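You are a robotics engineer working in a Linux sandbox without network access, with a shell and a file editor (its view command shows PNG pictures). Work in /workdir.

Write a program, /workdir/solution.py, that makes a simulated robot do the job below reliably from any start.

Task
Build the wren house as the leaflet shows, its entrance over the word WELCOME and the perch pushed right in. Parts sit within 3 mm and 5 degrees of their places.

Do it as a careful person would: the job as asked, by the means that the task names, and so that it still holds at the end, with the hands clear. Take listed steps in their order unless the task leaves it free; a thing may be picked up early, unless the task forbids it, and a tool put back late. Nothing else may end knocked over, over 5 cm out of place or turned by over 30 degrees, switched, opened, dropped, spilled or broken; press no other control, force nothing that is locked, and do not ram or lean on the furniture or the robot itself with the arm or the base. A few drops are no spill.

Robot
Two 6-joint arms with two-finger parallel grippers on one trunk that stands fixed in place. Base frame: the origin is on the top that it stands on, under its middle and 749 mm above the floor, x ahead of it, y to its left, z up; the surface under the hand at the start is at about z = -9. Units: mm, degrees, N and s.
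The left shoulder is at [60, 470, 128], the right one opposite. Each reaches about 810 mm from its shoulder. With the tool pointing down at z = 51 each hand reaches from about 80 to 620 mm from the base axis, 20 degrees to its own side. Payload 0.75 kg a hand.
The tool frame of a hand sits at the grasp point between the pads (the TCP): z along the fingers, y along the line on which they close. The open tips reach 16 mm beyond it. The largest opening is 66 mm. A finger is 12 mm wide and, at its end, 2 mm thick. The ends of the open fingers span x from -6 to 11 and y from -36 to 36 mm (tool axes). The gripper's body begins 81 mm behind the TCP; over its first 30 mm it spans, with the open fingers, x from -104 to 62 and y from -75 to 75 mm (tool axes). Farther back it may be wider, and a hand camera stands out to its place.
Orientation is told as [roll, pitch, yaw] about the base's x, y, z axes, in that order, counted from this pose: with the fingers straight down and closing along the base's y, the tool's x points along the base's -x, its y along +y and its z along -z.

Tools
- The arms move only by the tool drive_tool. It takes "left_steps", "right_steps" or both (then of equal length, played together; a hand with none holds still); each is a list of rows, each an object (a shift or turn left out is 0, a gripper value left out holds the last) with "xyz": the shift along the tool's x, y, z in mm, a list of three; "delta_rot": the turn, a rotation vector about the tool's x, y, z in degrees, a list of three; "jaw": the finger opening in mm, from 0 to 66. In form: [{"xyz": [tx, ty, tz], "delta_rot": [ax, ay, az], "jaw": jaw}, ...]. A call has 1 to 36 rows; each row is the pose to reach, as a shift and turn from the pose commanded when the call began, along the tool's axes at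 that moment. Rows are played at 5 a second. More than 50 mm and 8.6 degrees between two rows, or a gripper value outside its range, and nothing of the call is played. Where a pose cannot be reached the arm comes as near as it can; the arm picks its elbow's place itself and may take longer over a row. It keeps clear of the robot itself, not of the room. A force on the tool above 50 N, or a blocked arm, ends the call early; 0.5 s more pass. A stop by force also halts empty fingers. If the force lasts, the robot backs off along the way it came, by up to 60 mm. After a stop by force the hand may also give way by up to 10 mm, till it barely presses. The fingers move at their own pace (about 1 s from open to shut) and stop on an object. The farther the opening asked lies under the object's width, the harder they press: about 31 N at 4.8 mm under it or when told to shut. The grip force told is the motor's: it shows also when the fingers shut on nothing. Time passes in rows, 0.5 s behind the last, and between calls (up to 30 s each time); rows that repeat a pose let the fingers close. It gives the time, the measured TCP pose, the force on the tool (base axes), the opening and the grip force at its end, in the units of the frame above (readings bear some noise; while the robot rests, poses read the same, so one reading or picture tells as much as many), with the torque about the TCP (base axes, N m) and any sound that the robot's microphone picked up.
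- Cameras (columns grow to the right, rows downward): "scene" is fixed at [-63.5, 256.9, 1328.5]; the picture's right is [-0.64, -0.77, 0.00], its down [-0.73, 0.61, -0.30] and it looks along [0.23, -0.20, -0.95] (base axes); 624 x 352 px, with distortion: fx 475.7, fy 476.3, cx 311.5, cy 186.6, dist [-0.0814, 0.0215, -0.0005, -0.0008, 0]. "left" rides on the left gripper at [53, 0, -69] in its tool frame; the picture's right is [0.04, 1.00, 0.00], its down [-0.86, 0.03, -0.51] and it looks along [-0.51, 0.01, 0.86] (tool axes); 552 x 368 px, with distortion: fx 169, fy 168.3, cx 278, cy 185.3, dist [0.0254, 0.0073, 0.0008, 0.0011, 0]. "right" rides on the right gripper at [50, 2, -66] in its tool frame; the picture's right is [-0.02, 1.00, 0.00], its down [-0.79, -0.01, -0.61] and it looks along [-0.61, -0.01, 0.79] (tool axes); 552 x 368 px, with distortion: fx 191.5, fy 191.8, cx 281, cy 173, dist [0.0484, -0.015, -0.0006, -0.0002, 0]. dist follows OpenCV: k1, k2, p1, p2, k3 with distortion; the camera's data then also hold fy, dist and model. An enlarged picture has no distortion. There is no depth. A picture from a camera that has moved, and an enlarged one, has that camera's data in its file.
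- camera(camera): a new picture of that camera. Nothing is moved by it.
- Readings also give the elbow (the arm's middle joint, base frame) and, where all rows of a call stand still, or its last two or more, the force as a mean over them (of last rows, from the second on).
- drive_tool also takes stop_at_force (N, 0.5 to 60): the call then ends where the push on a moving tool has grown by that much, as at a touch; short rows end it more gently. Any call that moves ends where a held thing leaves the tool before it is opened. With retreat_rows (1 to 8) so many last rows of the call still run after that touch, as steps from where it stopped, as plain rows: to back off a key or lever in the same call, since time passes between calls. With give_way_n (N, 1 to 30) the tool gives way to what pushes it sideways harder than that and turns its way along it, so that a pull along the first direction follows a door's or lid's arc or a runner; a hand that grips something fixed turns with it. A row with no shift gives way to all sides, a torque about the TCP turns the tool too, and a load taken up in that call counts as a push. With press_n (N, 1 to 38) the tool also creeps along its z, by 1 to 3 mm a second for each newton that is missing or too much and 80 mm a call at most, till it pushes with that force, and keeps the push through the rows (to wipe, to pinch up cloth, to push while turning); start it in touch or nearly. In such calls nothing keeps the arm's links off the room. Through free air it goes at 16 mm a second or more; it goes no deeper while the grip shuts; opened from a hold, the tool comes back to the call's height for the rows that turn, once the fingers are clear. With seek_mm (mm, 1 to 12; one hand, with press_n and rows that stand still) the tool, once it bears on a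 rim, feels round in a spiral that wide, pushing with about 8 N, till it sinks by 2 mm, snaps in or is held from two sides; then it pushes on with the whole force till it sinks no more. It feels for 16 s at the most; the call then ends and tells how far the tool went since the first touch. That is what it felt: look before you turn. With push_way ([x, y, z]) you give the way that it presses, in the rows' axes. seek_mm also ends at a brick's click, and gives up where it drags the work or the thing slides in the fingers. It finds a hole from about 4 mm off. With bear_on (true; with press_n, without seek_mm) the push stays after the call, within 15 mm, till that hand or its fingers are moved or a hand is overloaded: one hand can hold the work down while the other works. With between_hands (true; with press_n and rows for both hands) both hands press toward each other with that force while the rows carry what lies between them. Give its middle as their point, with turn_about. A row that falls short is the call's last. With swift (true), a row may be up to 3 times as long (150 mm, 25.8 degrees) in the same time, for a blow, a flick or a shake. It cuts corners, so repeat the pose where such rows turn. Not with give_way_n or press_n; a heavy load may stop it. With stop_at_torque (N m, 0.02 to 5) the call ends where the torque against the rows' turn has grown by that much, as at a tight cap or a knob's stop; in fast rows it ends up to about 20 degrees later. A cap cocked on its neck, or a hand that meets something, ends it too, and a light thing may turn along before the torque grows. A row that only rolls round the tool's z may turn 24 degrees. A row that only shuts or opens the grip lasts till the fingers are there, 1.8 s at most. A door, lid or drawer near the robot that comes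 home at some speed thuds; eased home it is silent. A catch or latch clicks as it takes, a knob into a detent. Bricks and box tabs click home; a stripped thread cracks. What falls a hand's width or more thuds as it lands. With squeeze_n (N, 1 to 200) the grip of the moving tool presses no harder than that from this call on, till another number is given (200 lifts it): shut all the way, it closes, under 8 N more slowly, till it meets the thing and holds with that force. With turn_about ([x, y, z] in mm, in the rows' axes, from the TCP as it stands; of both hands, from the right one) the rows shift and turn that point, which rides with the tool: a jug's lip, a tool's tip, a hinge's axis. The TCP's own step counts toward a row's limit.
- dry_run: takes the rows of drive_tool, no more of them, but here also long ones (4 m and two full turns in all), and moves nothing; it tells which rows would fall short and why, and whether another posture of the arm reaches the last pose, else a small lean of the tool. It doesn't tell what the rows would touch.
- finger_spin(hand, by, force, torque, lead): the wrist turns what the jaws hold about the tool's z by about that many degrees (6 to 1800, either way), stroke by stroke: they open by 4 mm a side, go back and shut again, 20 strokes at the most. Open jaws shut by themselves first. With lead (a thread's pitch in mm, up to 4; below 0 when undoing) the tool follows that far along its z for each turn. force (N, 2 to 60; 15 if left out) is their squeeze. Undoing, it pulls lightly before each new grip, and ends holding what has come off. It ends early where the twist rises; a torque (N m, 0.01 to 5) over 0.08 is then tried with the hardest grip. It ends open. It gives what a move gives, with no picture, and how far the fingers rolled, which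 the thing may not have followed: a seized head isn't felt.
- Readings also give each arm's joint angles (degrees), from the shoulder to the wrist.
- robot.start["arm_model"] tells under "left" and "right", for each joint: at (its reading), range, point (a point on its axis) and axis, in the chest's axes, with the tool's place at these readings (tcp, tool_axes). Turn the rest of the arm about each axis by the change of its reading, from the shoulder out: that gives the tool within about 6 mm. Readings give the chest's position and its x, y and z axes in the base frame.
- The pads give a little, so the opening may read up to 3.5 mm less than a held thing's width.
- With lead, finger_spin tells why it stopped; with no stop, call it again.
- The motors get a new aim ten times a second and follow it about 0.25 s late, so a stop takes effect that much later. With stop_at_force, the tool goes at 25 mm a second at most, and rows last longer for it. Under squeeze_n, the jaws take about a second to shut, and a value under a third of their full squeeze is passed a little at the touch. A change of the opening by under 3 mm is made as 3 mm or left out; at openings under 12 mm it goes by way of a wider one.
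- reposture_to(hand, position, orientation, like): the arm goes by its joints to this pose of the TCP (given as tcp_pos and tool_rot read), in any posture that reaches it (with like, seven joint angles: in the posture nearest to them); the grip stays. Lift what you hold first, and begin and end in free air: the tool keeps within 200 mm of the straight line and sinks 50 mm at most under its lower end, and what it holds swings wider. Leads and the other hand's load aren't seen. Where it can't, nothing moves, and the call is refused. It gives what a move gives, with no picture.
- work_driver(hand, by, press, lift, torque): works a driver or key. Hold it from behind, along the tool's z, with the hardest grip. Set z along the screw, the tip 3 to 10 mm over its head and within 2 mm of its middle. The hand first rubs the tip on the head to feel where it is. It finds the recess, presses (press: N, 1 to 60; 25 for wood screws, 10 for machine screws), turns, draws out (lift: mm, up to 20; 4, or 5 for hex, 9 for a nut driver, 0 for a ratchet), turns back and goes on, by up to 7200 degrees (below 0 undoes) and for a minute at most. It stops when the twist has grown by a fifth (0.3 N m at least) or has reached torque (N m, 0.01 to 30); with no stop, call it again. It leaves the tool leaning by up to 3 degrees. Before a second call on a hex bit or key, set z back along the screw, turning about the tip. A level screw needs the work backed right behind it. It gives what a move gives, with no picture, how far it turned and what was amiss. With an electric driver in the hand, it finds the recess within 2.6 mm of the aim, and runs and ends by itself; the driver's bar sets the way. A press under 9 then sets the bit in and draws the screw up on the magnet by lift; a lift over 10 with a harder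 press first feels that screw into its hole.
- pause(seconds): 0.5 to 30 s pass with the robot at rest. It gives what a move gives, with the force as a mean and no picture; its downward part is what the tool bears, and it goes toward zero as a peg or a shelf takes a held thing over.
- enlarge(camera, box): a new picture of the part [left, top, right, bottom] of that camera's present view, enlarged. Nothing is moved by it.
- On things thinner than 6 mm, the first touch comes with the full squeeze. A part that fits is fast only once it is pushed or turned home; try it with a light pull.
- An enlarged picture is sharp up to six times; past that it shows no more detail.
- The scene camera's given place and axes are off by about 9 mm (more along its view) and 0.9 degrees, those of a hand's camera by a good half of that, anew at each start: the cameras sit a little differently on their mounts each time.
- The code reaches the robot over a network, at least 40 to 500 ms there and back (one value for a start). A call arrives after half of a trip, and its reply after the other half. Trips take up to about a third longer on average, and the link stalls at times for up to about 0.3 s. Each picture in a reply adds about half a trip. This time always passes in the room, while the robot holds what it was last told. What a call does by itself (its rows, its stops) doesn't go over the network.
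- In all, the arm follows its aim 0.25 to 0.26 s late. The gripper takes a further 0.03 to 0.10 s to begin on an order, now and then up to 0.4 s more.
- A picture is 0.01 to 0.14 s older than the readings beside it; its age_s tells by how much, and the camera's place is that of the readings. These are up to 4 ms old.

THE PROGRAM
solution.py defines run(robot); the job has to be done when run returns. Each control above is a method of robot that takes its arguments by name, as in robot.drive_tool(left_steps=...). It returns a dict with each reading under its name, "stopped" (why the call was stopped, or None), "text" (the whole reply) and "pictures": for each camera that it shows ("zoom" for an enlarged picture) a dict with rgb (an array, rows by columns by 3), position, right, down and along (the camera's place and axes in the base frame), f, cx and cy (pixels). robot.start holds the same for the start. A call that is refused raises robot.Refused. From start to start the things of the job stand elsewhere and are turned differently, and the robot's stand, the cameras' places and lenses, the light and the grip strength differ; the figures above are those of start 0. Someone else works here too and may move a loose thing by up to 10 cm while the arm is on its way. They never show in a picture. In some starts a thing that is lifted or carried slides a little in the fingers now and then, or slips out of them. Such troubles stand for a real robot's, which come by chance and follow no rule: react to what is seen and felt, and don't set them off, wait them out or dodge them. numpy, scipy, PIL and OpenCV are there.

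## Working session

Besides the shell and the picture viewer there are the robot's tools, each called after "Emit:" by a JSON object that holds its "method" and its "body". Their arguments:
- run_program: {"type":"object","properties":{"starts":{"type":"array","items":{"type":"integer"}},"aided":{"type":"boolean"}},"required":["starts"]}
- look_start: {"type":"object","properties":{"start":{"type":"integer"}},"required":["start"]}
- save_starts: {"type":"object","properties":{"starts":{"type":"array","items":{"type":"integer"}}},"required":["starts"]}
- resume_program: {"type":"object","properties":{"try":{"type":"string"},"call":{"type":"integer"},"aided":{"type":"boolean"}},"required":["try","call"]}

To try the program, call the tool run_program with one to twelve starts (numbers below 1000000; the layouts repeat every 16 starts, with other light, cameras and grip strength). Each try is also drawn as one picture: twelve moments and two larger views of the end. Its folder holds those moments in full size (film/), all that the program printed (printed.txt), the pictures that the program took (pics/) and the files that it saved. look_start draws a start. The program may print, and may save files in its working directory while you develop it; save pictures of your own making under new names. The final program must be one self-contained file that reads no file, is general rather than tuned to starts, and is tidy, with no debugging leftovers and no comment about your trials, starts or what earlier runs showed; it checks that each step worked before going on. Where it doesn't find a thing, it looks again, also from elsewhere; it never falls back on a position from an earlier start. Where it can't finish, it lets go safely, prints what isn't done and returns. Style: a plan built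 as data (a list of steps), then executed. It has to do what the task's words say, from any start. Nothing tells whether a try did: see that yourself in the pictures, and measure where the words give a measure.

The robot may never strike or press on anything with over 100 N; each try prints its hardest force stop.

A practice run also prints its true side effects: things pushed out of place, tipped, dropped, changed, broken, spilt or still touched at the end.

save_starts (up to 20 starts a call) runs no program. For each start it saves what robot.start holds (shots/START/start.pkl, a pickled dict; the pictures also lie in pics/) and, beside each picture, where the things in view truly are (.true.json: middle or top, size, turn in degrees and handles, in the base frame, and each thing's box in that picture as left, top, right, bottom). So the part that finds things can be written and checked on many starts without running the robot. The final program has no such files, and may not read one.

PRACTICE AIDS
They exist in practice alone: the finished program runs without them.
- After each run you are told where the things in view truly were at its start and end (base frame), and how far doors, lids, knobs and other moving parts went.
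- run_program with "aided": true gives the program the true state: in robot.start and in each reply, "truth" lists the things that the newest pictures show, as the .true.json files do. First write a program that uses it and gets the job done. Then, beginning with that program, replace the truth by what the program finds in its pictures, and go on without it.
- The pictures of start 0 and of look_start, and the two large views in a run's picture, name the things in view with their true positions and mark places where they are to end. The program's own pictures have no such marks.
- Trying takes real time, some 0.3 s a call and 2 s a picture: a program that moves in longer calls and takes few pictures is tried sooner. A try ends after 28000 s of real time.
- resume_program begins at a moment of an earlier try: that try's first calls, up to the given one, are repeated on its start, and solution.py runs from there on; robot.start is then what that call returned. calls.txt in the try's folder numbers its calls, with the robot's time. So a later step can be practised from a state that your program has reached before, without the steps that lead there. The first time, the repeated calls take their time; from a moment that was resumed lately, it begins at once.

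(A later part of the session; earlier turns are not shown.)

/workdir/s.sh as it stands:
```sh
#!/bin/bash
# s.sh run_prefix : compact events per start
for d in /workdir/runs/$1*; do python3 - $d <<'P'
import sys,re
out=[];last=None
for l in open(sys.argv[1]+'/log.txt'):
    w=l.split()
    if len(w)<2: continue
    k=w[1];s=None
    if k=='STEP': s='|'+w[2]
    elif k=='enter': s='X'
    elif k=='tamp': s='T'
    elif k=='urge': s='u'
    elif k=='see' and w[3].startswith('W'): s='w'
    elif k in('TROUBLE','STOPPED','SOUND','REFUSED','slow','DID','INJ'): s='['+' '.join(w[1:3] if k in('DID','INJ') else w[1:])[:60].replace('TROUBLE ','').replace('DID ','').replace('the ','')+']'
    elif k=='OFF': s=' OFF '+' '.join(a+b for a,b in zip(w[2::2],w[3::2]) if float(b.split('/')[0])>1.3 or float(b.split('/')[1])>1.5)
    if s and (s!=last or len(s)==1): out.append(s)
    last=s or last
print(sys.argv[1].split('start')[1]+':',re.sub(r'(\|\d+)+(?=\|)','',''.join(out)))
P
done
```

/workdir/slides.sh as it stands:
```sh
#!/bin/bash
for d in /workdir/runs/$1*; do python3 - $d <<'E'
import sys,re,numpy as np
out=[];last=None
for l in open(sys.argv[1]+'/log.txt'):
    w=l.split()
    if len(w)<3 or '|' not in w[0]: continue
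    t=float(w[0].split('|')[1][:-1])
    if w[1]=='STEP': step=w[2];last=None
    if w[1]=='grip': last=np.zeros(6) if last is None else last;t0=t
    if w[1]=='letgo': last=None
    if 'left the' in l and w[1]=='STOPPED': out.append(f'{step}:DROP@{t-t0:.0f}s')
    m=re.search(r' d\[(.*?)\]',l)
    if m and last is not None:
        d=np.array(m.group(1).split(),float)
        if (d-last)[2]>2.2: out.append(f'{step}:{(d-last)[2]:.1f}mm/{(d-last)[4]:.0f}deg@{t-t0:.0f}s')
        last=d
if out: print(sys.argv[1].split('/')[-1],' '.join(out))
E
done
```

Emit:
{"method": "run_program", "body": {"starts": [96,98,113,116,118,121,123,125,130,135,138,143]}}

```text
start 96: the program ran to its end; ended at 1040 s after 842 calls; force stops 0; side effects: none; picture: runs/037_start96/film.png
truly, at the start (base frame, mm): wren house floor middle [334.0, -75.0, 7.0], turned -94.0 degrees; entrance gable middle [370.0, 228.0, 61.0], turned 87.0 degrees; plain gable middle [406.0, 223.0, 61.0], turned -96.0 degrees; side board middle [303.0, 295.0, 19.0], turned 87.0 degrees; side board middle [296.0, 167.0, 19.0], turned 87.0 degrees; side board middle [243.0, 298.0, 19.0], turned -93.0 degrees; side board middle [236.0, 170.0, 19.0], turned -93.0 degrees; roof slat middle [389.0, -192.0, 12.0], turned 88.0 degrees; roof slat middle [375.0, -273.0, 12.0], turned 88.0 degrees; roof slat middle [372.0, -334.0, 12.0], turned 88.0 degrees; roof slat middle [366.0, -417.0, 12.0], turned 70.0 degrees; ridge beam middle [200.0, -263.0, 20.0], turned 88.0 degrees; chimney pot middle [254.0, -260.0, 17.0], turned -41.0 degrees; perch middle [221.0, -359.0, 5.0], turned 104.0 degrees; roof rack middle [315.0, -301.0, -1.0], turned -92.0 degrees; wall rack middle [335.0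, 229.0, 1.0], turned -93.0 degrees
truly, at the end (base frame, mm): wren house floor middle [253.0, -10.0, 7.0], turned 0.0 degrees; entrance gable middle [253.0, -51.0, 71.0], turned 0.0 degrees; plain gable middle [253.0, 61.0, 71.0], turned 180.0 degrees; side board middle [199.0, 5.0, 29.0], turned 90.0 degrees; side board middle [307.0, 5.0, 29.0], turned -90.0 degrees; side board middle [199.0, 5.0, 69.0], turned 90.0 degrees; roof slat middle [190.0, 5.0, 99.0], turned 0.0 degrees; roof slat middle [224.0, 5.0, 123.0], turned 0.0 degrees; roof slat middle [283.0, 5.0, 123.0], turned 180.0 degrees; roof slat middle [316.0, 5.0, 99.0], turned 0.0 degrees; ridge beam middle [253.0, 5.0, 137.0], turned -90.0 degrees; chimney pot middle [253.0, 5.0, 165.0], turned -176.0 degrees; perch middle [253.0, -73.0, 49.0], turned 0.0 degrees; roof rack middle [315.0, -301.0, -1.0], turned -92.0 degrees; wall rack middle [335.0, 229.0, 1.0], turned -93.0 degrees

start 98: the program ran to its end; ended at 1071 s after 833 calls; force stops 0; side effects: none; picture: runs/037_start98/film.png
truly, at the start (base frame, mm): wren house floor middle [369.0, -56.0, 8.0], turned -84.0 degrees; entrance gable middle [349.0, 233.0, 63.0], turned 97.0 degrees; plain gable middle [414.0, 241.0, 63.0], turned -83.0 degrees; side board middle [271.0, 289.0, 20.0], turned 97.0 degrees; side board middle [286.0, 160.0, 20.0], turned 97.0 degrees; side board middle [210.0, 282.0, 20.0], turned -83.0 degrees; side board middle [225.0, 153.0, 20.0], turned -83.0 degrees; roof slat middle [428.0, -175.0, 13.0], turned 88.0 degrees; roof slat middle [436.0, -256.0, 13.0], turned -85.0 degrees; roof slat middle [459.0, -321.0, 13.0], turned 101.0 degrees; roof slat middle [467.0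, -383.0, 13.0], turned 98.0 degrees; ridge beam middle [274.0, -282.0, 22.0], turned 96.0 degrees; chimney pot middle [334.0, -294.0, 19.0], turned -141.0 degrees; perch middle [318.0, -397.0, 7.0], turned 95.0 degrees; roof rack middle [381.0, -297.0, 0.0], turned -80.0 degrees; wall rack middle [313.0, 229.0, 2.0], turned -83.0 degrees
truly, at the end (base frame, mm): wren house floor middle [262.0, -23.0, 8.0], turned 0.0 degrees; entrance gable middle [261.0, -64.0, 73.0], turned 0.0 degrees; plain gable middle [261.0, 49.0, 73.0], turned 180.0 degrees; side board middle [317.0, -8.0, 31.0], turned -90.0 degrees; side board middle [207.0, -8.0, 71.0], turned -90.0 degrees; side board middle [207.0, -8.0, 31.0], turned -90.0 degrees; roof slat middle [198.0, -7.0, 101.0], turned -180.0 degrees; roof slat middle [325.0, -8.0, 101.0], turned 0.0 degrees; roof slat middle [232.0, -8.0, 125.0], turned -180.0 degrees; roof slat middle [291.0, -8.0, 125.0], turned 0.0 degrees; ridge beam middle [261.0, -8.0, 140.0], turned 90.0 degrees; chimney pot middle [261.0, -8.0, 168.0], turned 69.0 degrees; perch middle [262.0, -86.0, 51.0], turned 0.0 degrees; roof rack middle [381.0, -297.0, 0.0], turned -80.0 degrees; wall rack middle [313.0, 229.0, 2.0], turned -83.0 degrees

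start 113: the program ran to its end; ended at 1468 s after 940 calls; force stops 0; side effects: none; picture: runs/037_start113/film.png
truly, at the start (base frame, mm): wren house floor middle [368.0, -30.0, 12.0], turned -87.0 degrees; entrance gable middle [388.0, 279.0, 66.0], turned 90.0 degrees; plain gable middle [454.0, 280.0, 66.0], turned -90.0 degrees; side board middle [341.0, 259.0, 24.0], turned -83.0 degrees; side board middle [317.0, 214.0, 24.0], turned 90.0 degrees; side board middle [256.0, 344.0, 24.0], turned -90.0 degrees; side board middle [256.0, 214.0, 24.0], turned -90.0 degrees; roof slat middle [421.0, -142.0, 15.0], turned 93.0 degrees; roof slat middle [412.0, -231.0, 15.0], turned 94.0 degrees; roof slat middle [416.0, -296.0, 15.0], turned 93.0 degrees; roof slat middle [413.0, -361.0, 15.0], turned 88.0 degrees; ridge beam middle [241.0, -227.0, 24.0], turned 90.0 degrees; chimney pot middle [282.0, -265.0, 21.0], turned 73.0 degrees; perch middle [278.0, -328.0, 9.0], turned 100.0 degrees; wall rack middle [352.0, 279.0, 6.0], turned -90.0 degrees; roof rack middle [360.0, -261.0, 3.0], turned -90.0 degrees
truly, at the end (base frame, mm): wren house floor middle [254.0, 3.0, 12.0], turned 0.0 degrees; entrance gable middle [254.0, -39.0, 76.0], turned 0.0 degrees; plain gable middle [254.0, 75.0, 76.0], turned -180.0 degrees; side board middle [199.0, 18.0, 75.0], turned 90.0 degrees; side board middle [309.0, 18.0, 34.0], turned 90.0 degrees; side board middle [199.0, 18.0, 34.0], turned 90.0 degrees; roof slat middle [318.0, 18.0, 105.0], turned 180.0 degrees; roof slat middle [190.0, 18.0, 105.0], turned 180.0 degrees; roof slat middle [224.0, 18.0, 129.0], turned 180.0 degrees; roof slat middle [283.0, 18.0, 129.0], turned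 0.0 degrees; ridge beam middle [253.0, 18.0, 144.0], turned -90.0 degrees; chimney pot middle [253.0, 18.0, 171.0], turned 133.0 degrees; perch middle [254.0, -61.0, 54.0], turned 0.0 degrees; wall rack middle [352.0, 279.0, 6.0], turned -90.0 degrees; roof rack middle [360.0, -261.0, 3.0], turned -90.0 degrees

start 116: the program ran to its end; ended at 1261 s after 1013 calls; force stops 0; side effects: none; picture: runs/037_start116/film.png
truly, at the start (base frame, mm): wren house floor middle [405.0, 13.0, 7.0], turned -97.0 degrees; entrance gable middle [428.0, 275.0, 57.0], turned 83.0 degrees; plain gable middle [489.0, 268.0, 57.0], turned -97.0 degrees; side board middle [370.0, 342.0, 18.0], turned 83.0 degrees; side board middle [391.0, 270.0, 18.0], turned 93.0 degrees; side board middle [314.0, 349.0, 18.0], turned -97.0 degrees; side board middle [300.0, 230.0, 18.0], turned -97.0 degrees; roof slat middle [390.0, -182.0, 11.0], turned 85.0 degrees; roof slat middle [397.0, -238.0, 11.0], turned 83.0 degrees; roof slat middle [389.0, -298.0, 11.0], turned 83.0 degrees; roof slat middle [366.0, -364.0, 11.0], turned 75.0 degrees; ridge beam middle [228.0, -222.0, 19.0], turned 86.0 degrees; chimney pot middle [268.0, -261.0, 16.0], turned -17.0 degrees; perch middle [237.0, -335.0, 5.0], turned -97.0 degrees; roof rack middle [333.0, -260.0, -1.0], turned -97.0 degrees; wall rack middle [396.0, 279.0, 1.0], turned -97.0 degrees
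truly, at the end (base frame, mm): wren house floor middle [264.0, 5.0, 7.0], turned -1.0 degrees; entrance gable middle [264.0, -33.0, 66.0], turned -1.0 degrees; plain gable middle [265.0, 71.0, 66.0], turned 179.0 degrees; side board middle [214.0, 20.0, 28.0], turned 89.0 degrees; side board middle [214.0, 20.0, 65.0], turned -91.0 degrees; side board middle [315.0, 18.0, 28.0], turned -91.0 degrees; side board middle [315.0, 18.0, 65.0], turned -91.0 degrees; roof slat middle [292.0, 19.0, 115.0], turned -1.0 degrees; roof slat middle [237.0, 20.0, 115.0], turned 179.0 degrees; roof slat middle [206.0, 20.0, 93.0], turned 179.0 degrees; roof slat middle [323.0, 18.0, 93.0], turned -1.0 degrees; ridge beam middle [265.0, 19.0, 129.0], turned 89.0 degrees; chimney pot middle [265.0, 19.0, 154.0], turned -152.0 degrees; perch middle [264.0, -53.0, 46.0], turned 0.0 degrees; wall rack middle [396.0, 279.0, 1.0], turned -97.0 degrees; roof rack middle [333.0, -260.0, -1.0], turned -97.0 degrees

start 118: the program ran to its end; ended at 1347 s after 1002 calls; force stops 0; side effects: none; picture: runs/037_start118/film.png
truly, at the start (base frame, mm): wren house floor middle [395.0, 16.0, 12.0], turned -169.0 degrees; entrance gable middle [458.0, 302.0, 66.0], turned 91.0 degrees; plain gable middle [393.0, 301.0, 66.0], turned 90.0 degrees; side board middle [344.0, 316.0, 24.0], turned -88.0 degrees; side board middle [324.0, 237.0, 24.0], turned 90.0 degrees; side board middle [263.0, 364.0, 24.0], turned -90.0 degrees; side board middle [264.0, 236.0, 24.0], turned -90.0 degrees; roof slat middle [430.0, -155.0, 17.0], turned 93.0 degrees; roof slat middle [430.0, -215.0, 17.0], turned 90.0 degrees; roof slat middle [422.0, -287.0, 17.0], turned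 77.0 degrees; roof slat middle [430.0, -351.0, 17.0], turned 73.0 degrees; ridge beam middle [254.0, -209.0, 25.0], turned 98.0 degrees; chimney pot middle [288.0, -142.0, 22.0], turned -49.0 degrees; perch middle [274.0, -328.0, 10.0], turned -93.0 degrees; roof rack middle [366.0, -244.0, 4.0], turned -90.0 degrees; wall rack middle [358.0, 301.0, 6.0], turned -90.0 degrees
truly, at the end (base frame, mm): wren house floor middle [256.0, 15.0, 12.0], turned 2.0 degrees; entrance gable middle [258.0, -26.0, 76.0], turned 2.0 degrees; plain gable middle [254.0, 85.0, 76.0], turned -178.0 degrees; side board middle [202.0, 28.0, 34.0], turned -88.0 degrees; side board middle [310.0, 32.0, 34.0], turned -88.0 degrees; side board middle [202.0, 28.0, 75.0], turned 92.0 degrees; roof slat middle [285.0, 31.0, 128.0], turned -178.0 degrees; roof slat middle [227.0, 29.0, 128.0], turned -178.0 degrees; roof slat middle [319.0, 32.0, 104.0], turned 2.0 degrees; roof slat middle [193.0, 28.0, 104.0], turned -178.0 degrees; ridge beam middle [257.0, 30.0, 143.0], turned -88.0 degrees; chimney pot middle [257.0, 30.0, 170.0], turned -47.0 degrees; perch middle [259.0, -47.0, 54.0], turned 2.0 degrees; wall rack middle [358.0, 301.0, 6.0], turned -90.0 degrees; roof rack middle [366.0, -244.0, 4.0], turned -90.0 degrees

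start 121: the program ran to its end; ended at 1905 s after 1361 calls; force stops 0; side effects: none; picture: runs/037_start121/film.png
truly, at the start (base frame, mm): wren house floor middle [371.0, 48.0, 8.0], turned 82.0 degrees; entrance gable middle [373.0, 283.0, 66.0], turned 85.0 degrees; plain gable middle [443.0, 277.0, 66.0], turned -95.0 degrees; side board middle [304.0, 358.0, 21.0], turned 85.0 degrees; side board middle [292.0, 221.0, 21.0], turned 85.0 degrees; side board middle [239.0, 364.0, 21.0], turned -95.0 degrees; side board middle [228.0, 226.0, 21.0], turned -95.0 degrees; roof slat middle [379.0, -141.0, 13.0], turned 88.0 degrees; roof slat middle [359.0, -214.0, 13.0], turned 86.0 degrees; roof slat middle [340.0, -299.0, 13.0], turned 84.0 degrees; roof slat middle [336.0, -371.0, 13.0], turned 90.0 degrees; ridge beam middle [164.0, -210.0, 22.0], turned -94.0 degrees; chimney pot middle [249.0, -131.0, 19.0], turned -43.0 degrees; perch middle [181.0, -338.0, 6.0], turned -104.0 degrees; roof rack middle [295.0, -252.0, -1.0], turned -95.0 degrees; wall rack middle [336.0, 286.0, 2.0], turned -95.0 degrees
truly, at the end (base frame, mm): wren house floor middle [269.0, 25.0, 8.0], turned -2.0 degrees; entrance gable middle [269.0, -18.0, 77.0], turned -2.0 degrees; plain gable middle [271.0, 101.0, 77.0], turned 178.0 degrees; side board middle [212.0, 43.0, 32.0], turned -92.0 degrees; side board middle [328.0, 40.0, 32.0], turned 88.0 degrees; side board middle [212.0, 43.0, 75.0], turned 88.0 degrees; roof slat middle [338.0, 40.0, 107.0], turned 179.0 degrees; roof slat middle [301.0, 41.0, 133.0], turned 179.0 degrees; roof slat middle [202.0, 43.0, 107.0], turned 179.0 degrees; roof slat middle [238.0, 42.0, 133.0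], turned 179.0 degrees; ridge beam middle [270.0, 41.0, 149.0], turned -92.0 degrees; chimney pot middle [270.0, 41.0, 178.0], turned -105.0 degrees; perch middle [266.0, -42.0, 53.0], turned -3.0 degrees; wall rack middle [336.0, 286.0, 2.0], turned -95.0 degrees; roof rack middle [298.0, -256.0, -1.0], turned -93.0 degrees

start 123: the program ran to its end; ended at 1183 s after 875 calls; force stops 0; side effects: none; picture: runs/037_start123/film.png
truly, at the start (base frame, mm): wren house floor middle [353.0, 23.0, 12.0], turned -92.0 degrees; entrance gable middle [391.0, 300.0, 65.0], turned 89.0 degrees; plain gable middle [456.0, 299.0, 65.0], turned -91.0 degrees; side board middle [322.0, 365.0, 24.0], turned 89.0 degrees; side board middle [387.0, 189.0, 24.0], turned -10.0 degrees; side board middle [262.0, 366.0, 24.0], turned -91.0 degrees; side board middle [260.0, 238.0, 24.0], turned -91.0 degrees; roof slat middle [416.0, -151.0, 16.0], turned -84.0 degrees; roof slat middle [410.0, -216.0, 16.0], turned 89.0 degrees; roof slat middle [400.0, -273.0, 16.0], turned 93.0 degrees; roof slat middle [414.0, -345.0, 16.0], turned 94.0 degrees; ridge beam middle [227.0, -219.0, 24.0], turned 96.0 degrees; chimney pot middle [298.0, -202.0, 21.0], turned 119.0 degrees; perch middle [259.0, -330.0, 9.0], turned 81.0 degrees; roof rack middle [343.0, -245.0, 3.0], turned -91.0 degrees; wall rack middle [356.0, 300.0, 6.0], turned -91.0 degrees
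truly, at the end (base frame, mm): wren house floor middle [257.0, 8.0, 12.0], turned 0.0 degrees; entrance gable middle [257.0, -33.0, 75.0], turned 0.0 degrees; plain gable middle [257.0, 79.0, 75.0], turned -180.0 degrees; side board middle [203.0, 23.0, 34.0], turned 90.0 degrees; side board middle [311.0, 23.0, 74.0], turned 90.0 degrees; side board middle [203.0, 23.0, 74.0], turned 90.0 degrees; side board middle [311.0, 23.0, 34.0], turned -90.0 degrees; roof slat middle [194.0, 23.0, 104.0], turned 0.0 degrees; roof slat middle [286.0, 23.0, 127.0], turned 180.0 degrees; roof slat middle [228.0, 23.0, 127.0], turned 180.0 degrees; roof slat middle [320.0, 23.0, 104.0], turned 0.0 degrees; ridge beam middle [257.0, 23.0, 142.0], turned 90.0 degrees; chimney pot middle [257.0, 23.0, 169.0], turned 178.0 degrees; perch middle [257.0, -54.0, 54.0], turned 0.0 degrees; wall rack middle [356.0, 300.0, 6.0], turned -91.0 degrees; roof rack middle [342.0, -249.0, 3.0], turned -91.0 degrees

start 125: the program ran to its end; ended at 1044 s after 853 calls; force stops 0; side effects: none; picture: runs/037_start125/film.png
truly, at the start (base frame, mm): wren house floor middle [369.0, 15.0, 15.0], turned -93.0 degrees; entrance gable middle [401.0, 307.0, 71.0], turned 91.0 degrees; plain gable middle [468.0, 308.0, 71.0], turned -89.0 degrees; side board middle [327.0, 372.0, 28.0], turned 91.0 degrees; side board middle [329.0, 239.0, 28.0], turned 92.0 degrees; side board middle [265.0, 371.0, 28.0], turned -89.0 degrees; side board middle [267.0, 238.0, 28.0], turned -89.0 degrees; roof slat middle [433.0, -111.0, 18.0], turned -69.0 degrees; roof slat middle [428.0, -193.0, 18.0], turned 90.0 degrees; roof slat middle [443.0, -267.0, 18.0], turned -90.0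 degrees; roof slat middle [459.0, -339.0, 18.0], turned 79.0 degrees; ridge beam middle [264.0, -193.0, 28.0], turned 92.0 degrees; chimney pot middle [312.0, -190.0, 25.0], turned -31.0 degrees; perch middle [275.0, -357.0, 12.0], turned 83.0 degrees; wall rack middle [365.0, 306.0, 9.0], turned -89.0 degrees; roof rack middle [379.0, -233.0, 6.0], turned -89.0 degrees
truly, at the end (base frame, mm): wren house floor middle [251.0, 39.0, 15.0], turned 0.0 degrees; entrance gable middle [251.0, -3.0, 81.0], turned 0.0 degrees; plain gable middle [251.0, 112.0, 81.0], turned 180.0 degrees; side board middle [195.0, 55.0, 80.0], turned -90.0 degrees; side board middle [307.0, 54.0, 38.0], turned 90.0 degrees; side board middle [195.0, 55.0, 38.0], turned -90.0 degrees; roof slat middle [186.0, 55.0, 111.0], turned 0.0 degrees; roof slat middle [221.0, 55.0, 135.0], turned 180.0 degrees; roof slat middle [281.0, 54.0, 135.0], turned 0.0 degrees; roof slat middle [316.0, 54.0, 111.0], turned 0.0 degrees; ridge beam middle [251.0, 55.0, 150.0], turned 90.0 degrees; chimney pot middle [251.0, 54.0, 178.0], turned 29.0 degrees; perch middle [250.0, -26.0, 59.0], turned -2.0 degrees; wall rack middle [365.0, 306.0, 9.0], turned -89.0 degrees; roof rack middle [382.0, -230.0, 6.0], turned -91.0 degrees

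start 130: the program ran to its end; ended at 1220 s after 797 calls; force stops 0; side effects: none; picture: runs/037_start130/film.png
truly, at the start (base frame, mm): wren house floor middle [369.0, -56.0, 8.0], turned -84.0 degrees; entrance gable middle [349.0, 233.0, 63.0], turned 97.0 degrees; plain gable middle [414.0, 241.0, 63.0], turned -83.0 degrees; side board middle [271.0, 289.0, 20.0], turned 97.0 degrees; side board middle [286.0, 160.0, 20.0], turned 97.0 degrees; side board middle [210.0, 282.0, 20.0], turned -83.0 degrees; side board middle [225.0, 153.0, 20.0], turned -83.0 degrees; roof slat middle [428.0, -175.0, 13.0], turned 88.0 degrees; roof slat middle [436.0, -256.0, 13.0], turned -85.0 degrees; roof slat middle [459.0, -321.0, 13.0], turned 101.0 degrees; roof slat middle [467.0, -383.0, 13.0], turned 98.0 degrees; ridge beam middle [274.0, -282.0, 22.0], turned 96.0 degrees; chimney pot middle [334.0, -294.0, 19.0], turned -141.0 degrees; perch middle [318.0, -397.0, 7.0], turned 95.0 degrees; roof rack middle [381.0, -297.0, 0.0], turned -80.0 degrees; wall rack middle [313.0, 229.0, 2.0], turned -83.0 degrees
truly, at the end (base frame, mm): wren house floor middle [262.0, -24.0, 8.0], turned 0.0 degrees; entrance gable middle [262.0, -65.0, 73.0], turned 0.0 degrees; plain gable middle [261.0, 48.0, 73.0], turned -180.0 degrees; side board middle [316.0, -8.0, 31.0], turned -90.0 degrees; side board middle [207.0, -9.0, 71.0], turned -90.0 degrees; side board middle [207.0, -9.0, 31.0], turned 90.0 degrees; roof slat middle [198.0, -9.0, 101.0], turned 0.0 degrees; roof slat middle [325.0, -8.0, 101.0], turned 0.0 degrees; roof slat middle [232.0, -9.0, 125.0], turned -180.0 degrees; roof slat middle [291.0, -8.0, 125.0], turned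 0.0 degrees; ridge beam middle [261.0, -8.0, 140.0], turned 90.0 degrees; chimney pot middle [261.0, -9.0, 168.0], turned 69.0 degrees; perch middle [262.0, -87.0, 51.0], turned 0.0 degrees; roof rack middle [381.0, -297.0, 0.0], turned -80.0 degrees; wall rack middle [313.0, 229.0, 2.0], turned -83.0 degrees

start 135: the program ran to its end; ended at 1291 s after 1045 calls; force stops 0; side effects: none; picture: runs/037_start135/film.png
truly, at the start (base frame, mm): wren house floor middle [401.0, -49.0, 11.0], turned -88.0 degrees; entrance gable middle [490.0, 229.0, 68.0], turned 88.0 degrees; plain gable middle [420.0, 232.0, 68.0], turned -92.0 degrees; side board middle [347.0, 303.0, 24.0], turned 88.0 degrees; side board middle [342.0, 166.0, 24.0], turned 88.0 degrees; side board middle [282.0, 306.0, 24.0], turned -92.0 degrees; side board middle [278.0, 168.0, 24.0], turned -92.0 degrees; roof slat middle [431.0, -213.0, 14.0], turned 88.0 degrees; roof slat middle [429.0, -276.0, 14.0], turned 87.0 degrees; roof slat middle [427.0, -338.0, 14.0], turned 88.0 degrees; roof slat middle [426.0, -401.0, 14.0], turned 88.0 degrees; ridge beam middle [255.0, -268.0, 24.0], turned 88.0 degrees; chimney pot middle [308.0, -279.0, 21.0], turned 164.0 degrees; perch middle [284.0, -391.0, 8.0], turned -87.0 degrees; roof rack middle [370.0, -305.0, 1.0], turned -92.0 degrees; wall rack middle [382.0, 233.0, 4.0], turned -92.0 degrees
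truly, at the end (base frame, mm): wren house floor middle [254.0, -11.0, 11.0], turned 0.0 degrees; entrance gable middle [255.0, -55.0, 79.0], turned 0.0 degrees; plain gable middle [255.0, 65.0, 79.0], turned -180.0 degrees; side board middle [313.0, 5.0, 34.0], turned 90.0 degrees; side board middle [196.0, 5.0, 78.0], turned -90.0 degrees; side board middle [196.0, 5.0, 34.0], turned 90.0 degrees; roof slat middle [223.0, 5.0, 135.0], turned -180.0 degrees; roof slat middle [286.0, 5.0, 135.0], turned -180.0 degrees; roof slat middle [322.0, 5.0, 110.0], turned 0.0 degrees; roof slat middle [187.0, 5.0, 110.0], turned 0.0 degrees; ridge beam middle [255.0, 5.0, 151.0], turned 90.0 degrees; chimney pot middle [255.0, 5.0, 180.0], turned -135.0 degrees; perch middle [255.0, -78.0, 55.0], turned -2.0 degrees; roof rack middle [370.0, -305.0, 1.0], turned -91.0 degrees; wall rack middle [382.0, 233.0, 4.0], turned -92.0 degrees

start 138: the program ran to its end; ended at 1495 s after 949 calls; force stops 0; side effects: none; picture: runs/037_start138/film.png
truly, at the start (base frame, mm): wren house floor middle [350.0, 12.0, 16.0], turned -88.0 degrees; entrance gable middle [391.0, 300.0, 69.0], turned 83.0 degrees; plain gable middle [455.0, 292.0, 69.0], turned -97.0 degrees; side board middle [395.0, 189.0, 28.0], turned -16.0 degrees; side board middle [314.0, 245.0, 28.0], turned 83.0 degrees; side board middle [269.0, 379.0, 28.0], turned -97.0 degrees; side board middle [254.0, 252.0, 28.0], turned -97.0 degrees; roof slat middle [386.0, -136.0, 21.0], turned 77.0 degrees; roof slat middle [365.0, -207.0, 21.0], turned 92.0 degrees; roof slat middle [368.0, -270.0, 21.0], turned 97.0 degrees; roof slat middle [321.0, -334.0, 21.0], turned 88.0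 degrees; ridge beam middle [201.0, -182.0, 29.0], turned 83.0 degrees; chimney pot middle [228.0, -256.0, 26.0], turned 118.0 degrees; perch middle [188.0, -295.0, 14.0], turned 89.0 degrees; roof rack middle [298.0, -233.0, 8.0], turned -97.0 degrees; wall rack middle [356.0, 304.0, 10.0], turned -97.0 degrees
truly, at the end (base frame, mm): wren house floor middle [253.0, 36.0, 16.0], turned 0.0 degrees; entrance gable middle [261.0, -78.0, 39.0], turned 2.0 degrees; plain gable middle [252.0, 107.0, 79.0], turned 180.0 degrees; side board middle [395.0, 189.0, 28.0], turned -16.0 degrees; side board middle [314.0, 245.0, 28.0], turned 83.0 degrees; side board middle [269.0, 379.0, 28.0], turned -97.0 degrees; side board middle [254.0, 252.0, 28.0], turned -97.0 degrees; roof slat middle [386.0, -135.0, 21.0], turned 78.0 degrees; roof slat middle [365.0, -207.0, 21.0], turned 92.0 degrees; roof slat middle [368.0, -270.0, 21.0], turned 97.0 degrees; roof slat middle [321.0, -334.0, 21.0], turned 88.0 degrees; ridge beam middle [200.0, -183.0, 29.0], turned 83.0 degrees; chimney pot middle [228.0, -257.0, 26.0], turned 118.0 degrees; perch middle [188.0, -295.0, 14.0], turned 89.0 degrees; wall rack middle [356.0, 304.0, 10.0], turned -97.0 degrees; roof rack middle [298.0, -233.0, 8.0], turned -97.0 degrees
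FAILED step 3 the entrance gable is lost

start 143: the program ran to its end; ended at 1372 s after 881 calls; force stops 0; side effects: none; picture: runs/037_start143/film.png
truly, at the start (base frame, mm): wren house floor middle [342.0, -51.0, 11.0], turned -92.0 degrees; entrance gable middle [395.0, 250.0, 64.0], turned 85.0 degrees; plain gable middle [459.0, 245.0, 64.0], turned -95.0 degrees; side board middle [331.0, 320.0, 23.0], turned 85.0 degrees; side board middle [424.0, 196.0, 23.0], turned 89.0 degrees; side board middle [272.0, 325.0, 23.0], turned -95.0 degrees; side board middle [261.0, 199.0, 23.0], turned -95.0 degrees; roof slat middle [379.0, -188.0, 15.0], turned 80.0 degrees; roof slat middle [378.0, -252.0, 15.0], turned -96.0 degrees; roof slat middle [389.0, -315.0, 15.0], turned 78.0 degrees; roof slat middle [358.0, -402.0, 15.0], turned 73.0 degrees; ridge beam middle [215.0, -239.0, 24.0], turned 83.0 degrees; chimney pot middle [264.0, -210.0, 21.0], turned -174.0 degrees; perch middle [224.0, -363.0, 9.0], turned 85.0 degrees; wall rack middle [360.0, 253.0, 5.0], turned -95.0 degrees; roof rack middle [317.0, -285.0, 3.0], turned -95.0 degrees
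truly, at the end (base frame, mm): wren house floor middle [256.0, 7.0, 11.0], turned 0.0 degrees; entrance gable middle [256.0, -33.0, 74.0], turned 0.0 degrees; plain gable middle [256.0, 77.0, 74.0], turned 180.0 degrees; side board middle [309.0, 22.0, 33.0], turned -90.0 degrees; side board middle [202.0, 22.0, 33.0], turned -90.0 degrees; side board middle [202.0, 22.0, 73.0], turned 90.0 degrees; roof slat middle [285.0, 22.0, 126.0], turned 180.0 degrees; roof slat middle [227.0, 22.0, 126.0], turned 0.0 degrees; roof slat middle [194.0, 22.0, 102.0], turned 180.0 degrees; roof slat middle [318.0, 22.0, 102.0], turned 0.0 degrees; ridge beam middle [256.0, 22.0, 140.0], turned 90.0 degrees; chimney pot middle [256.0, 22.0, 167.0], turned -114.0 degrees; perch middle [256.0, -55.0, 53.0], turned 0.0 degrees; roof rack middle [317.0, -285.0, 3.0], turned -95.0 degrees; wall rack middle [360.0, 253.0, 5.0], turned -95.0 degrees
```

```bash
cd /workdir; ls runs | tail -3; R=$(ls runs | tail -1 | cut -c1-3); ./s.sh $R | cut -c1-500; ./slides.sh $R
```

```text
037_start143
037_start96
037_start98
113: |2w|3uu|4XX|7wXwXw|10ww|14ww|15 OFF boa1.5/0.4
116: |1w|7w|8uXX|10w|11u|14w[perch isn't where it was][REFUSED reposture_to it found no way there; nothing moved][right arm fell short]www[perch isn't where it was][refind]wwwwwwwT|15 OFF boa1.8/1.4 boa1.5/0.3 boa2.2/0.7 per1.0/1.9
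118: |3w|5Xw|7ww|8uuXuX|10ww|12w|14ww[fingers missed perch][refind]www[perch isn't where it was][refind]wwwwwwwwwT|15 OFF boa1.5/0.4 boa1.9/1.6 per1.7/0.4
121: |1w|3u|4w|14[set_down]wwXwwwwwwwwXwwwwwwwTwwTT[perch won't go home][reckon]wwTwwTwT[perch won't go home][reckon]TTwwT|15 OFF pla1.4/0.4 per1.5/4.4
123: |1ww|4T|12w|14ww|15 OFF boa1.5/0.2 per1.5/0.3
125: |3w|7wwX|10w|12w|14www|15 OFF boa1.7/0.9
130: |7ww|14www|15 OFF boa0.3/1.6
135: |4X|8XX|14wwwT|15 OFF boa0.4/1.6 per1.2/1.6
138: |1w|3w[entrance gable won't go home]w[entrance gable fell][right hand finds no place to look from][entrance gable is lost][right hand finds no place to look from][entrance gable is lost][right hand finds no place to look from][a place is out of right hand's reach][entrance gable is lost][right hand finds no place to look from][entrance gable is lost][right hand finds no place to look from][entrance gable is lost][right hand finds no place to look from][entrance gable is lost][right hand fin
143: |3w|6uu|8X|10ww|14ww|15 OFF boa0.3/1.9
96: |1w[floor isn't where it was][right hand finds no place to look from][refind]w|3w|5w|6w|11w|14w|15 OFF 
98: |7w|8uX|14w|15 OFF per1.4/0.3
037_start118 14:2.8mm/-1deg@2s
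037_start121 14:2.9mm/2deg@39s 14:6.1mm/-3deg@25s 14:6.7mm/-2deg@22s 14:2.6mm/3deg@28s 14:3.2mm/7deg@31s
037_start123 2:6.3mm/0deg@13s 4:2.4mm/1deg@12s
037_start125 3:3.6mm/0deg@20s 5:2.8mm/-8deg@15s 7:3.8mm/1deg@20s 14:3.2mm/-6deg@99s
037_start130 2:3.1mm/0deg@14s 7:4.2mm/1deg@26s 10:2.8mm/0deg@18s 11:4.5mm/-0deg@13s
037_start138 3:9.9mm/-8deg@32s 3:6.4mm/16deg@52s
037_start143 14:2.4mm/16deg@117s
037_start96 5:2.5mm/-3deg@2s
```

```bash
cd /workdir && ls && cat l.sh v.sh s.sh p.sh slides.sh build.sh && wc -l src/*.py && W=170 ./l.sh 037_start138 3
```

```text
build.sh
cal27.pkl
calfit.py
calfit2.py
camposes.py
dev
drift.sh
fitshape.py
gf.py
gv.py
kin.py
l.sh
lay.py
lib0.py
mont.py
old
p.sh
pics
pshapes.py
runs
s.sh
shots
slides.sh
solution.py
src
src_023
src_024
src_030
src_031
src_033
start0
v.sh
#!/bin/bash
# l.sh run from_step [to_step]
sed -n "/STEP $2 /,/STEP ${3:-99} /p" /workdir/runs/$1/log.txt | sed 's/@\[[^]]*\] lips//; s/|[0-9]*s//; s/ see / #/; s/floor=0/F/' | cut -c1-${W:-130}
#!/bin/bash
# v.sh run cols scale n...
r=$1;c=$2;s=$3;shift 3;python3 /workdir/mont.py /workdir/pics/a.png $c $s $(for n in "$@";do printf "/workdir/runs/$r/v%03d.jpg " $n;done)
#!/bin/bash
# s.sh run_prefix : compact events per start
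for d in /workdir/runs/$1*; do python3 - $d <<'P'
import sys,re
out=[];last=None
for l in open(sys.argv[1]+'/log.txt'):
    w=l.split()
    if len(w)<2: continue
    k=w[1];s=None
    if k=='STEP': s='|'+w[2]
    elif k=='enter': s='X'
    elif k=='tamp': s='T'
    elif k=='urge': s='u'
    elif k=='see' and w[3].startswith('W'): s='w'
    elif k in('TROUBLE','STOPPED','SOUND','REFUSED','slow','DID','INJ'): s='['+' '.join(w[1:3] if k in('DID','INJ') else w[1:])[:60].replace('TROUBLE ','').replace('DID ','').replace('the ','')+']'
    elif k=='OFF': s=' OFF '+' '.join(a+b for a,b in zip(w[2::2],w[3::2]) if float(b.split('/')[0])>1.3 or float(b.split('/')[1])>1.5)
    if s and (s!=last or len(s)==1): out.append(s)
    last=s or last
print(sys.argv[1].split('start')[1]+':',re.sub(r'(\|\d+)+(?=\|)','',''.join(out)))
P
done
#!/bin/bash
# p.sh run : pinch log, one line a round
python3 - $1 <<'P'
import sys,re
L=open(f'/workdir/runs/{sys.argv[1]}/log.txt').read().split('STEP 14')[1].splitlines();row=''
for l in L:
    l=' '.join(l.split()[1:]).replace('[ ','[').replace(' ]',']')
    m=re.match(r'lean (.) (\d+) off \[(\S+) (\S+) (\S+) .* F (.*)',l)
    if m: row+=f'{m[1]}{m[2]} {m[3]},{m[5]} F{m[6].replace(".","")} ';continue
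    m=re.search(r'lips \[\S+ \S+ (\S+)\] ang \[(\S+ \S+) \S+ (d.*)',l)
    if row and m: print(row,'go',m[1],'ang',m[2],' '.join(m[3].split()[:3:2]));row=''
    elif not l.startswith(('see','OFF')): print(l[:100])
print([l for l in L if ' see ' in l][-1].split('lips')[-1][:45])
P
#!/bin/bash
for d in /workdir/runs/$1*; do python3 - $d <<'E'
import sys,re,numpy as np
out=[];last=None
for l in open(sys.argv[1]+'/log.txt'):
    w=l.split()
    if len(w)<3 or '|' not in w[0]: continue
    t=float(w[0].split('|')[1][:-1])
    if w[1]=='STEP': step=w[2];last=None
    if w[1]=='grip': last=np.zeros(6) if last is None else last;t0=t
    if w[1]=='letgo': last=None
    if 'left the' in l and w[1]=='STOPPED': out.append(f'{step}:DROP@{t-t0:.0f}s')
    m=re.search(r' d\[(.*?)\]',l)
    if m and last is not None:
        d=np.array(m.group(1).split(),float)
        if (d-last)[2]>2.2: out.append(f'{step}:{(d-last)[2]:.1f}mm/{(d-last)[4]:.0f}deg@{t-t0:.0f}s')
        last=d
if out: print(sys.argv[1].split('/')[-1],' '.join(out))
E
done
#!/bin/bash
# usage: build.sh [last_step] [run_dir step]   |  build.sh final
cd /workdir
if [ "$1" = final ]; then cat src/*.py > solution.py; exit; fi
R=None; [ -n "$2" ] && R="('$2',$3)" && grep "STEP $3 \|END" runs/$2/log.txt | head -1
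{ cat src/*.py; echo "LAST=${1:-99};RESUME=$R;FAULTS=\"$FAULTS\""; cat dev/hook.py; } > solution.py
python3 -c "import ast;ast.parse(open('solution.py').read())"
   180 src/a_geom.py
    95 src/b_parts.py
   132 src/c_arm.py
    92 src/d_vision.py
   397 src/e_world.py
   308 src/f_survey.py
   173 src/g_plan.py
   824 src/h_job.py
  2201 total
148 STEP 3 entrance gable onto the pegs over WELCOME real 448 cpu 56
148 grasp left 1.2 jaw 36 tip [ 0.  0. 80.] z [ 0.  0. -1.] q [-68.  32.  64.  -2.  83. 112.]
153 #18 entra=0.93 @[392.7 298.9 7.2 83.1]
156 #19 entra=0.89 @[392.7 298.8 7.2 83.1]
158 #20 entra=0.90 @[392.5 299.1 7.2 83.1]
160 grip 15.1
162 #21 entra=0.92 lips [163.9 276. 34.2] [110.9 335.6 34.4] ang [0.2 -0.2 83.3] d[0. 0. -0. -0.3 0.1 -0.2]
165 #22 F.83 @[254.6 35.8 17.1 -0.1]
169 #23 F.84 entra=0.91  [0.3 1.6 37.4] [0.3 1.7 37.1] ang [0.1 0.3 0.2] d[0.1 0.1 -0.1 -0.4 -0.1 -0.3]
172 #24 F.78 entra=0.93  [0.1 1.1 22.8] [0.1 1.2 22.5] ang [0.1 0.3 0.1] d[0.1 0.1 -0.2 -0.5 -0.2 -0.3]
178 #25 F.76 entra=0.88  [-0.2 -0.5 18.1] [-0.2 -0.4 17.8] ang [0.1 0.3 0.1] d[0.1 0.1 -0.2 -0.5 -0.3 -0.3]
181 #26 F.72 entra=0.91  [-0.3 0.6 10. ] [-0.3 0.7 9.5] ang [0.3 0.4 0.1] d[0.1 0.1 -0.2 -0.4 -0.4 -0.4]
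184 #27 F.71 entra=0.86  [-0.2 0.7 0.3] [-0.2 1. 0. ] ang [0.2 0.2 0.3] d[0. 0. -0.2 -0.3 -0.5 -0.3]
189 #28 WWF.87 entra=0.93  [-4.2 -13. 5.5] [-5.1 -7.2 13.9] ang [-3.9 -8.2 5.2] d[-4.6 -10.1 9.7 -3.9 -8.2 5.2]
189 letgo
189 TROUBLE the entrance gable won't go home
198 #29 WWF.54 entra=0.21  [16. -0.7 24.2] [15.4 2.6 15.9] ang [6.5 8.1 2.7] d[15.1 1.4 16.1 6.5 8.1 2.7]
198 TROUBLE the entrance gable fell
214 TROUBLE the right hand finds no place to look from
292 TROUBLE the entrance gable is lost
308 TROUBLE the right hand finds no place to look from
386 TROUBLE the entrance gable is lost
402 TROUBLE the right hand finds no place to look from
474 TROUBLE a place is out of the right hand's reach
476 TROUBLE the entrance gable is lost
492 TROUBLE the right hand finds no place to look from
570 TROUBLE the entrance gable is lost
585 TROUBLE the right hand finds no place to look from
663 TROUBLE the entrance gable is lost
679 TROUBLE the right hand finds no place to look from
757 TROUBLE the entrance gable is lost
773 TROUBLE the right hand finds no place to look from
851 TROUBLE the entrance gable is lost
867 TROUBLE the right hand finds no place to look from
945 TROUBLE the entrance gable is lost
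945 FAILED the entrance gable is lost
```

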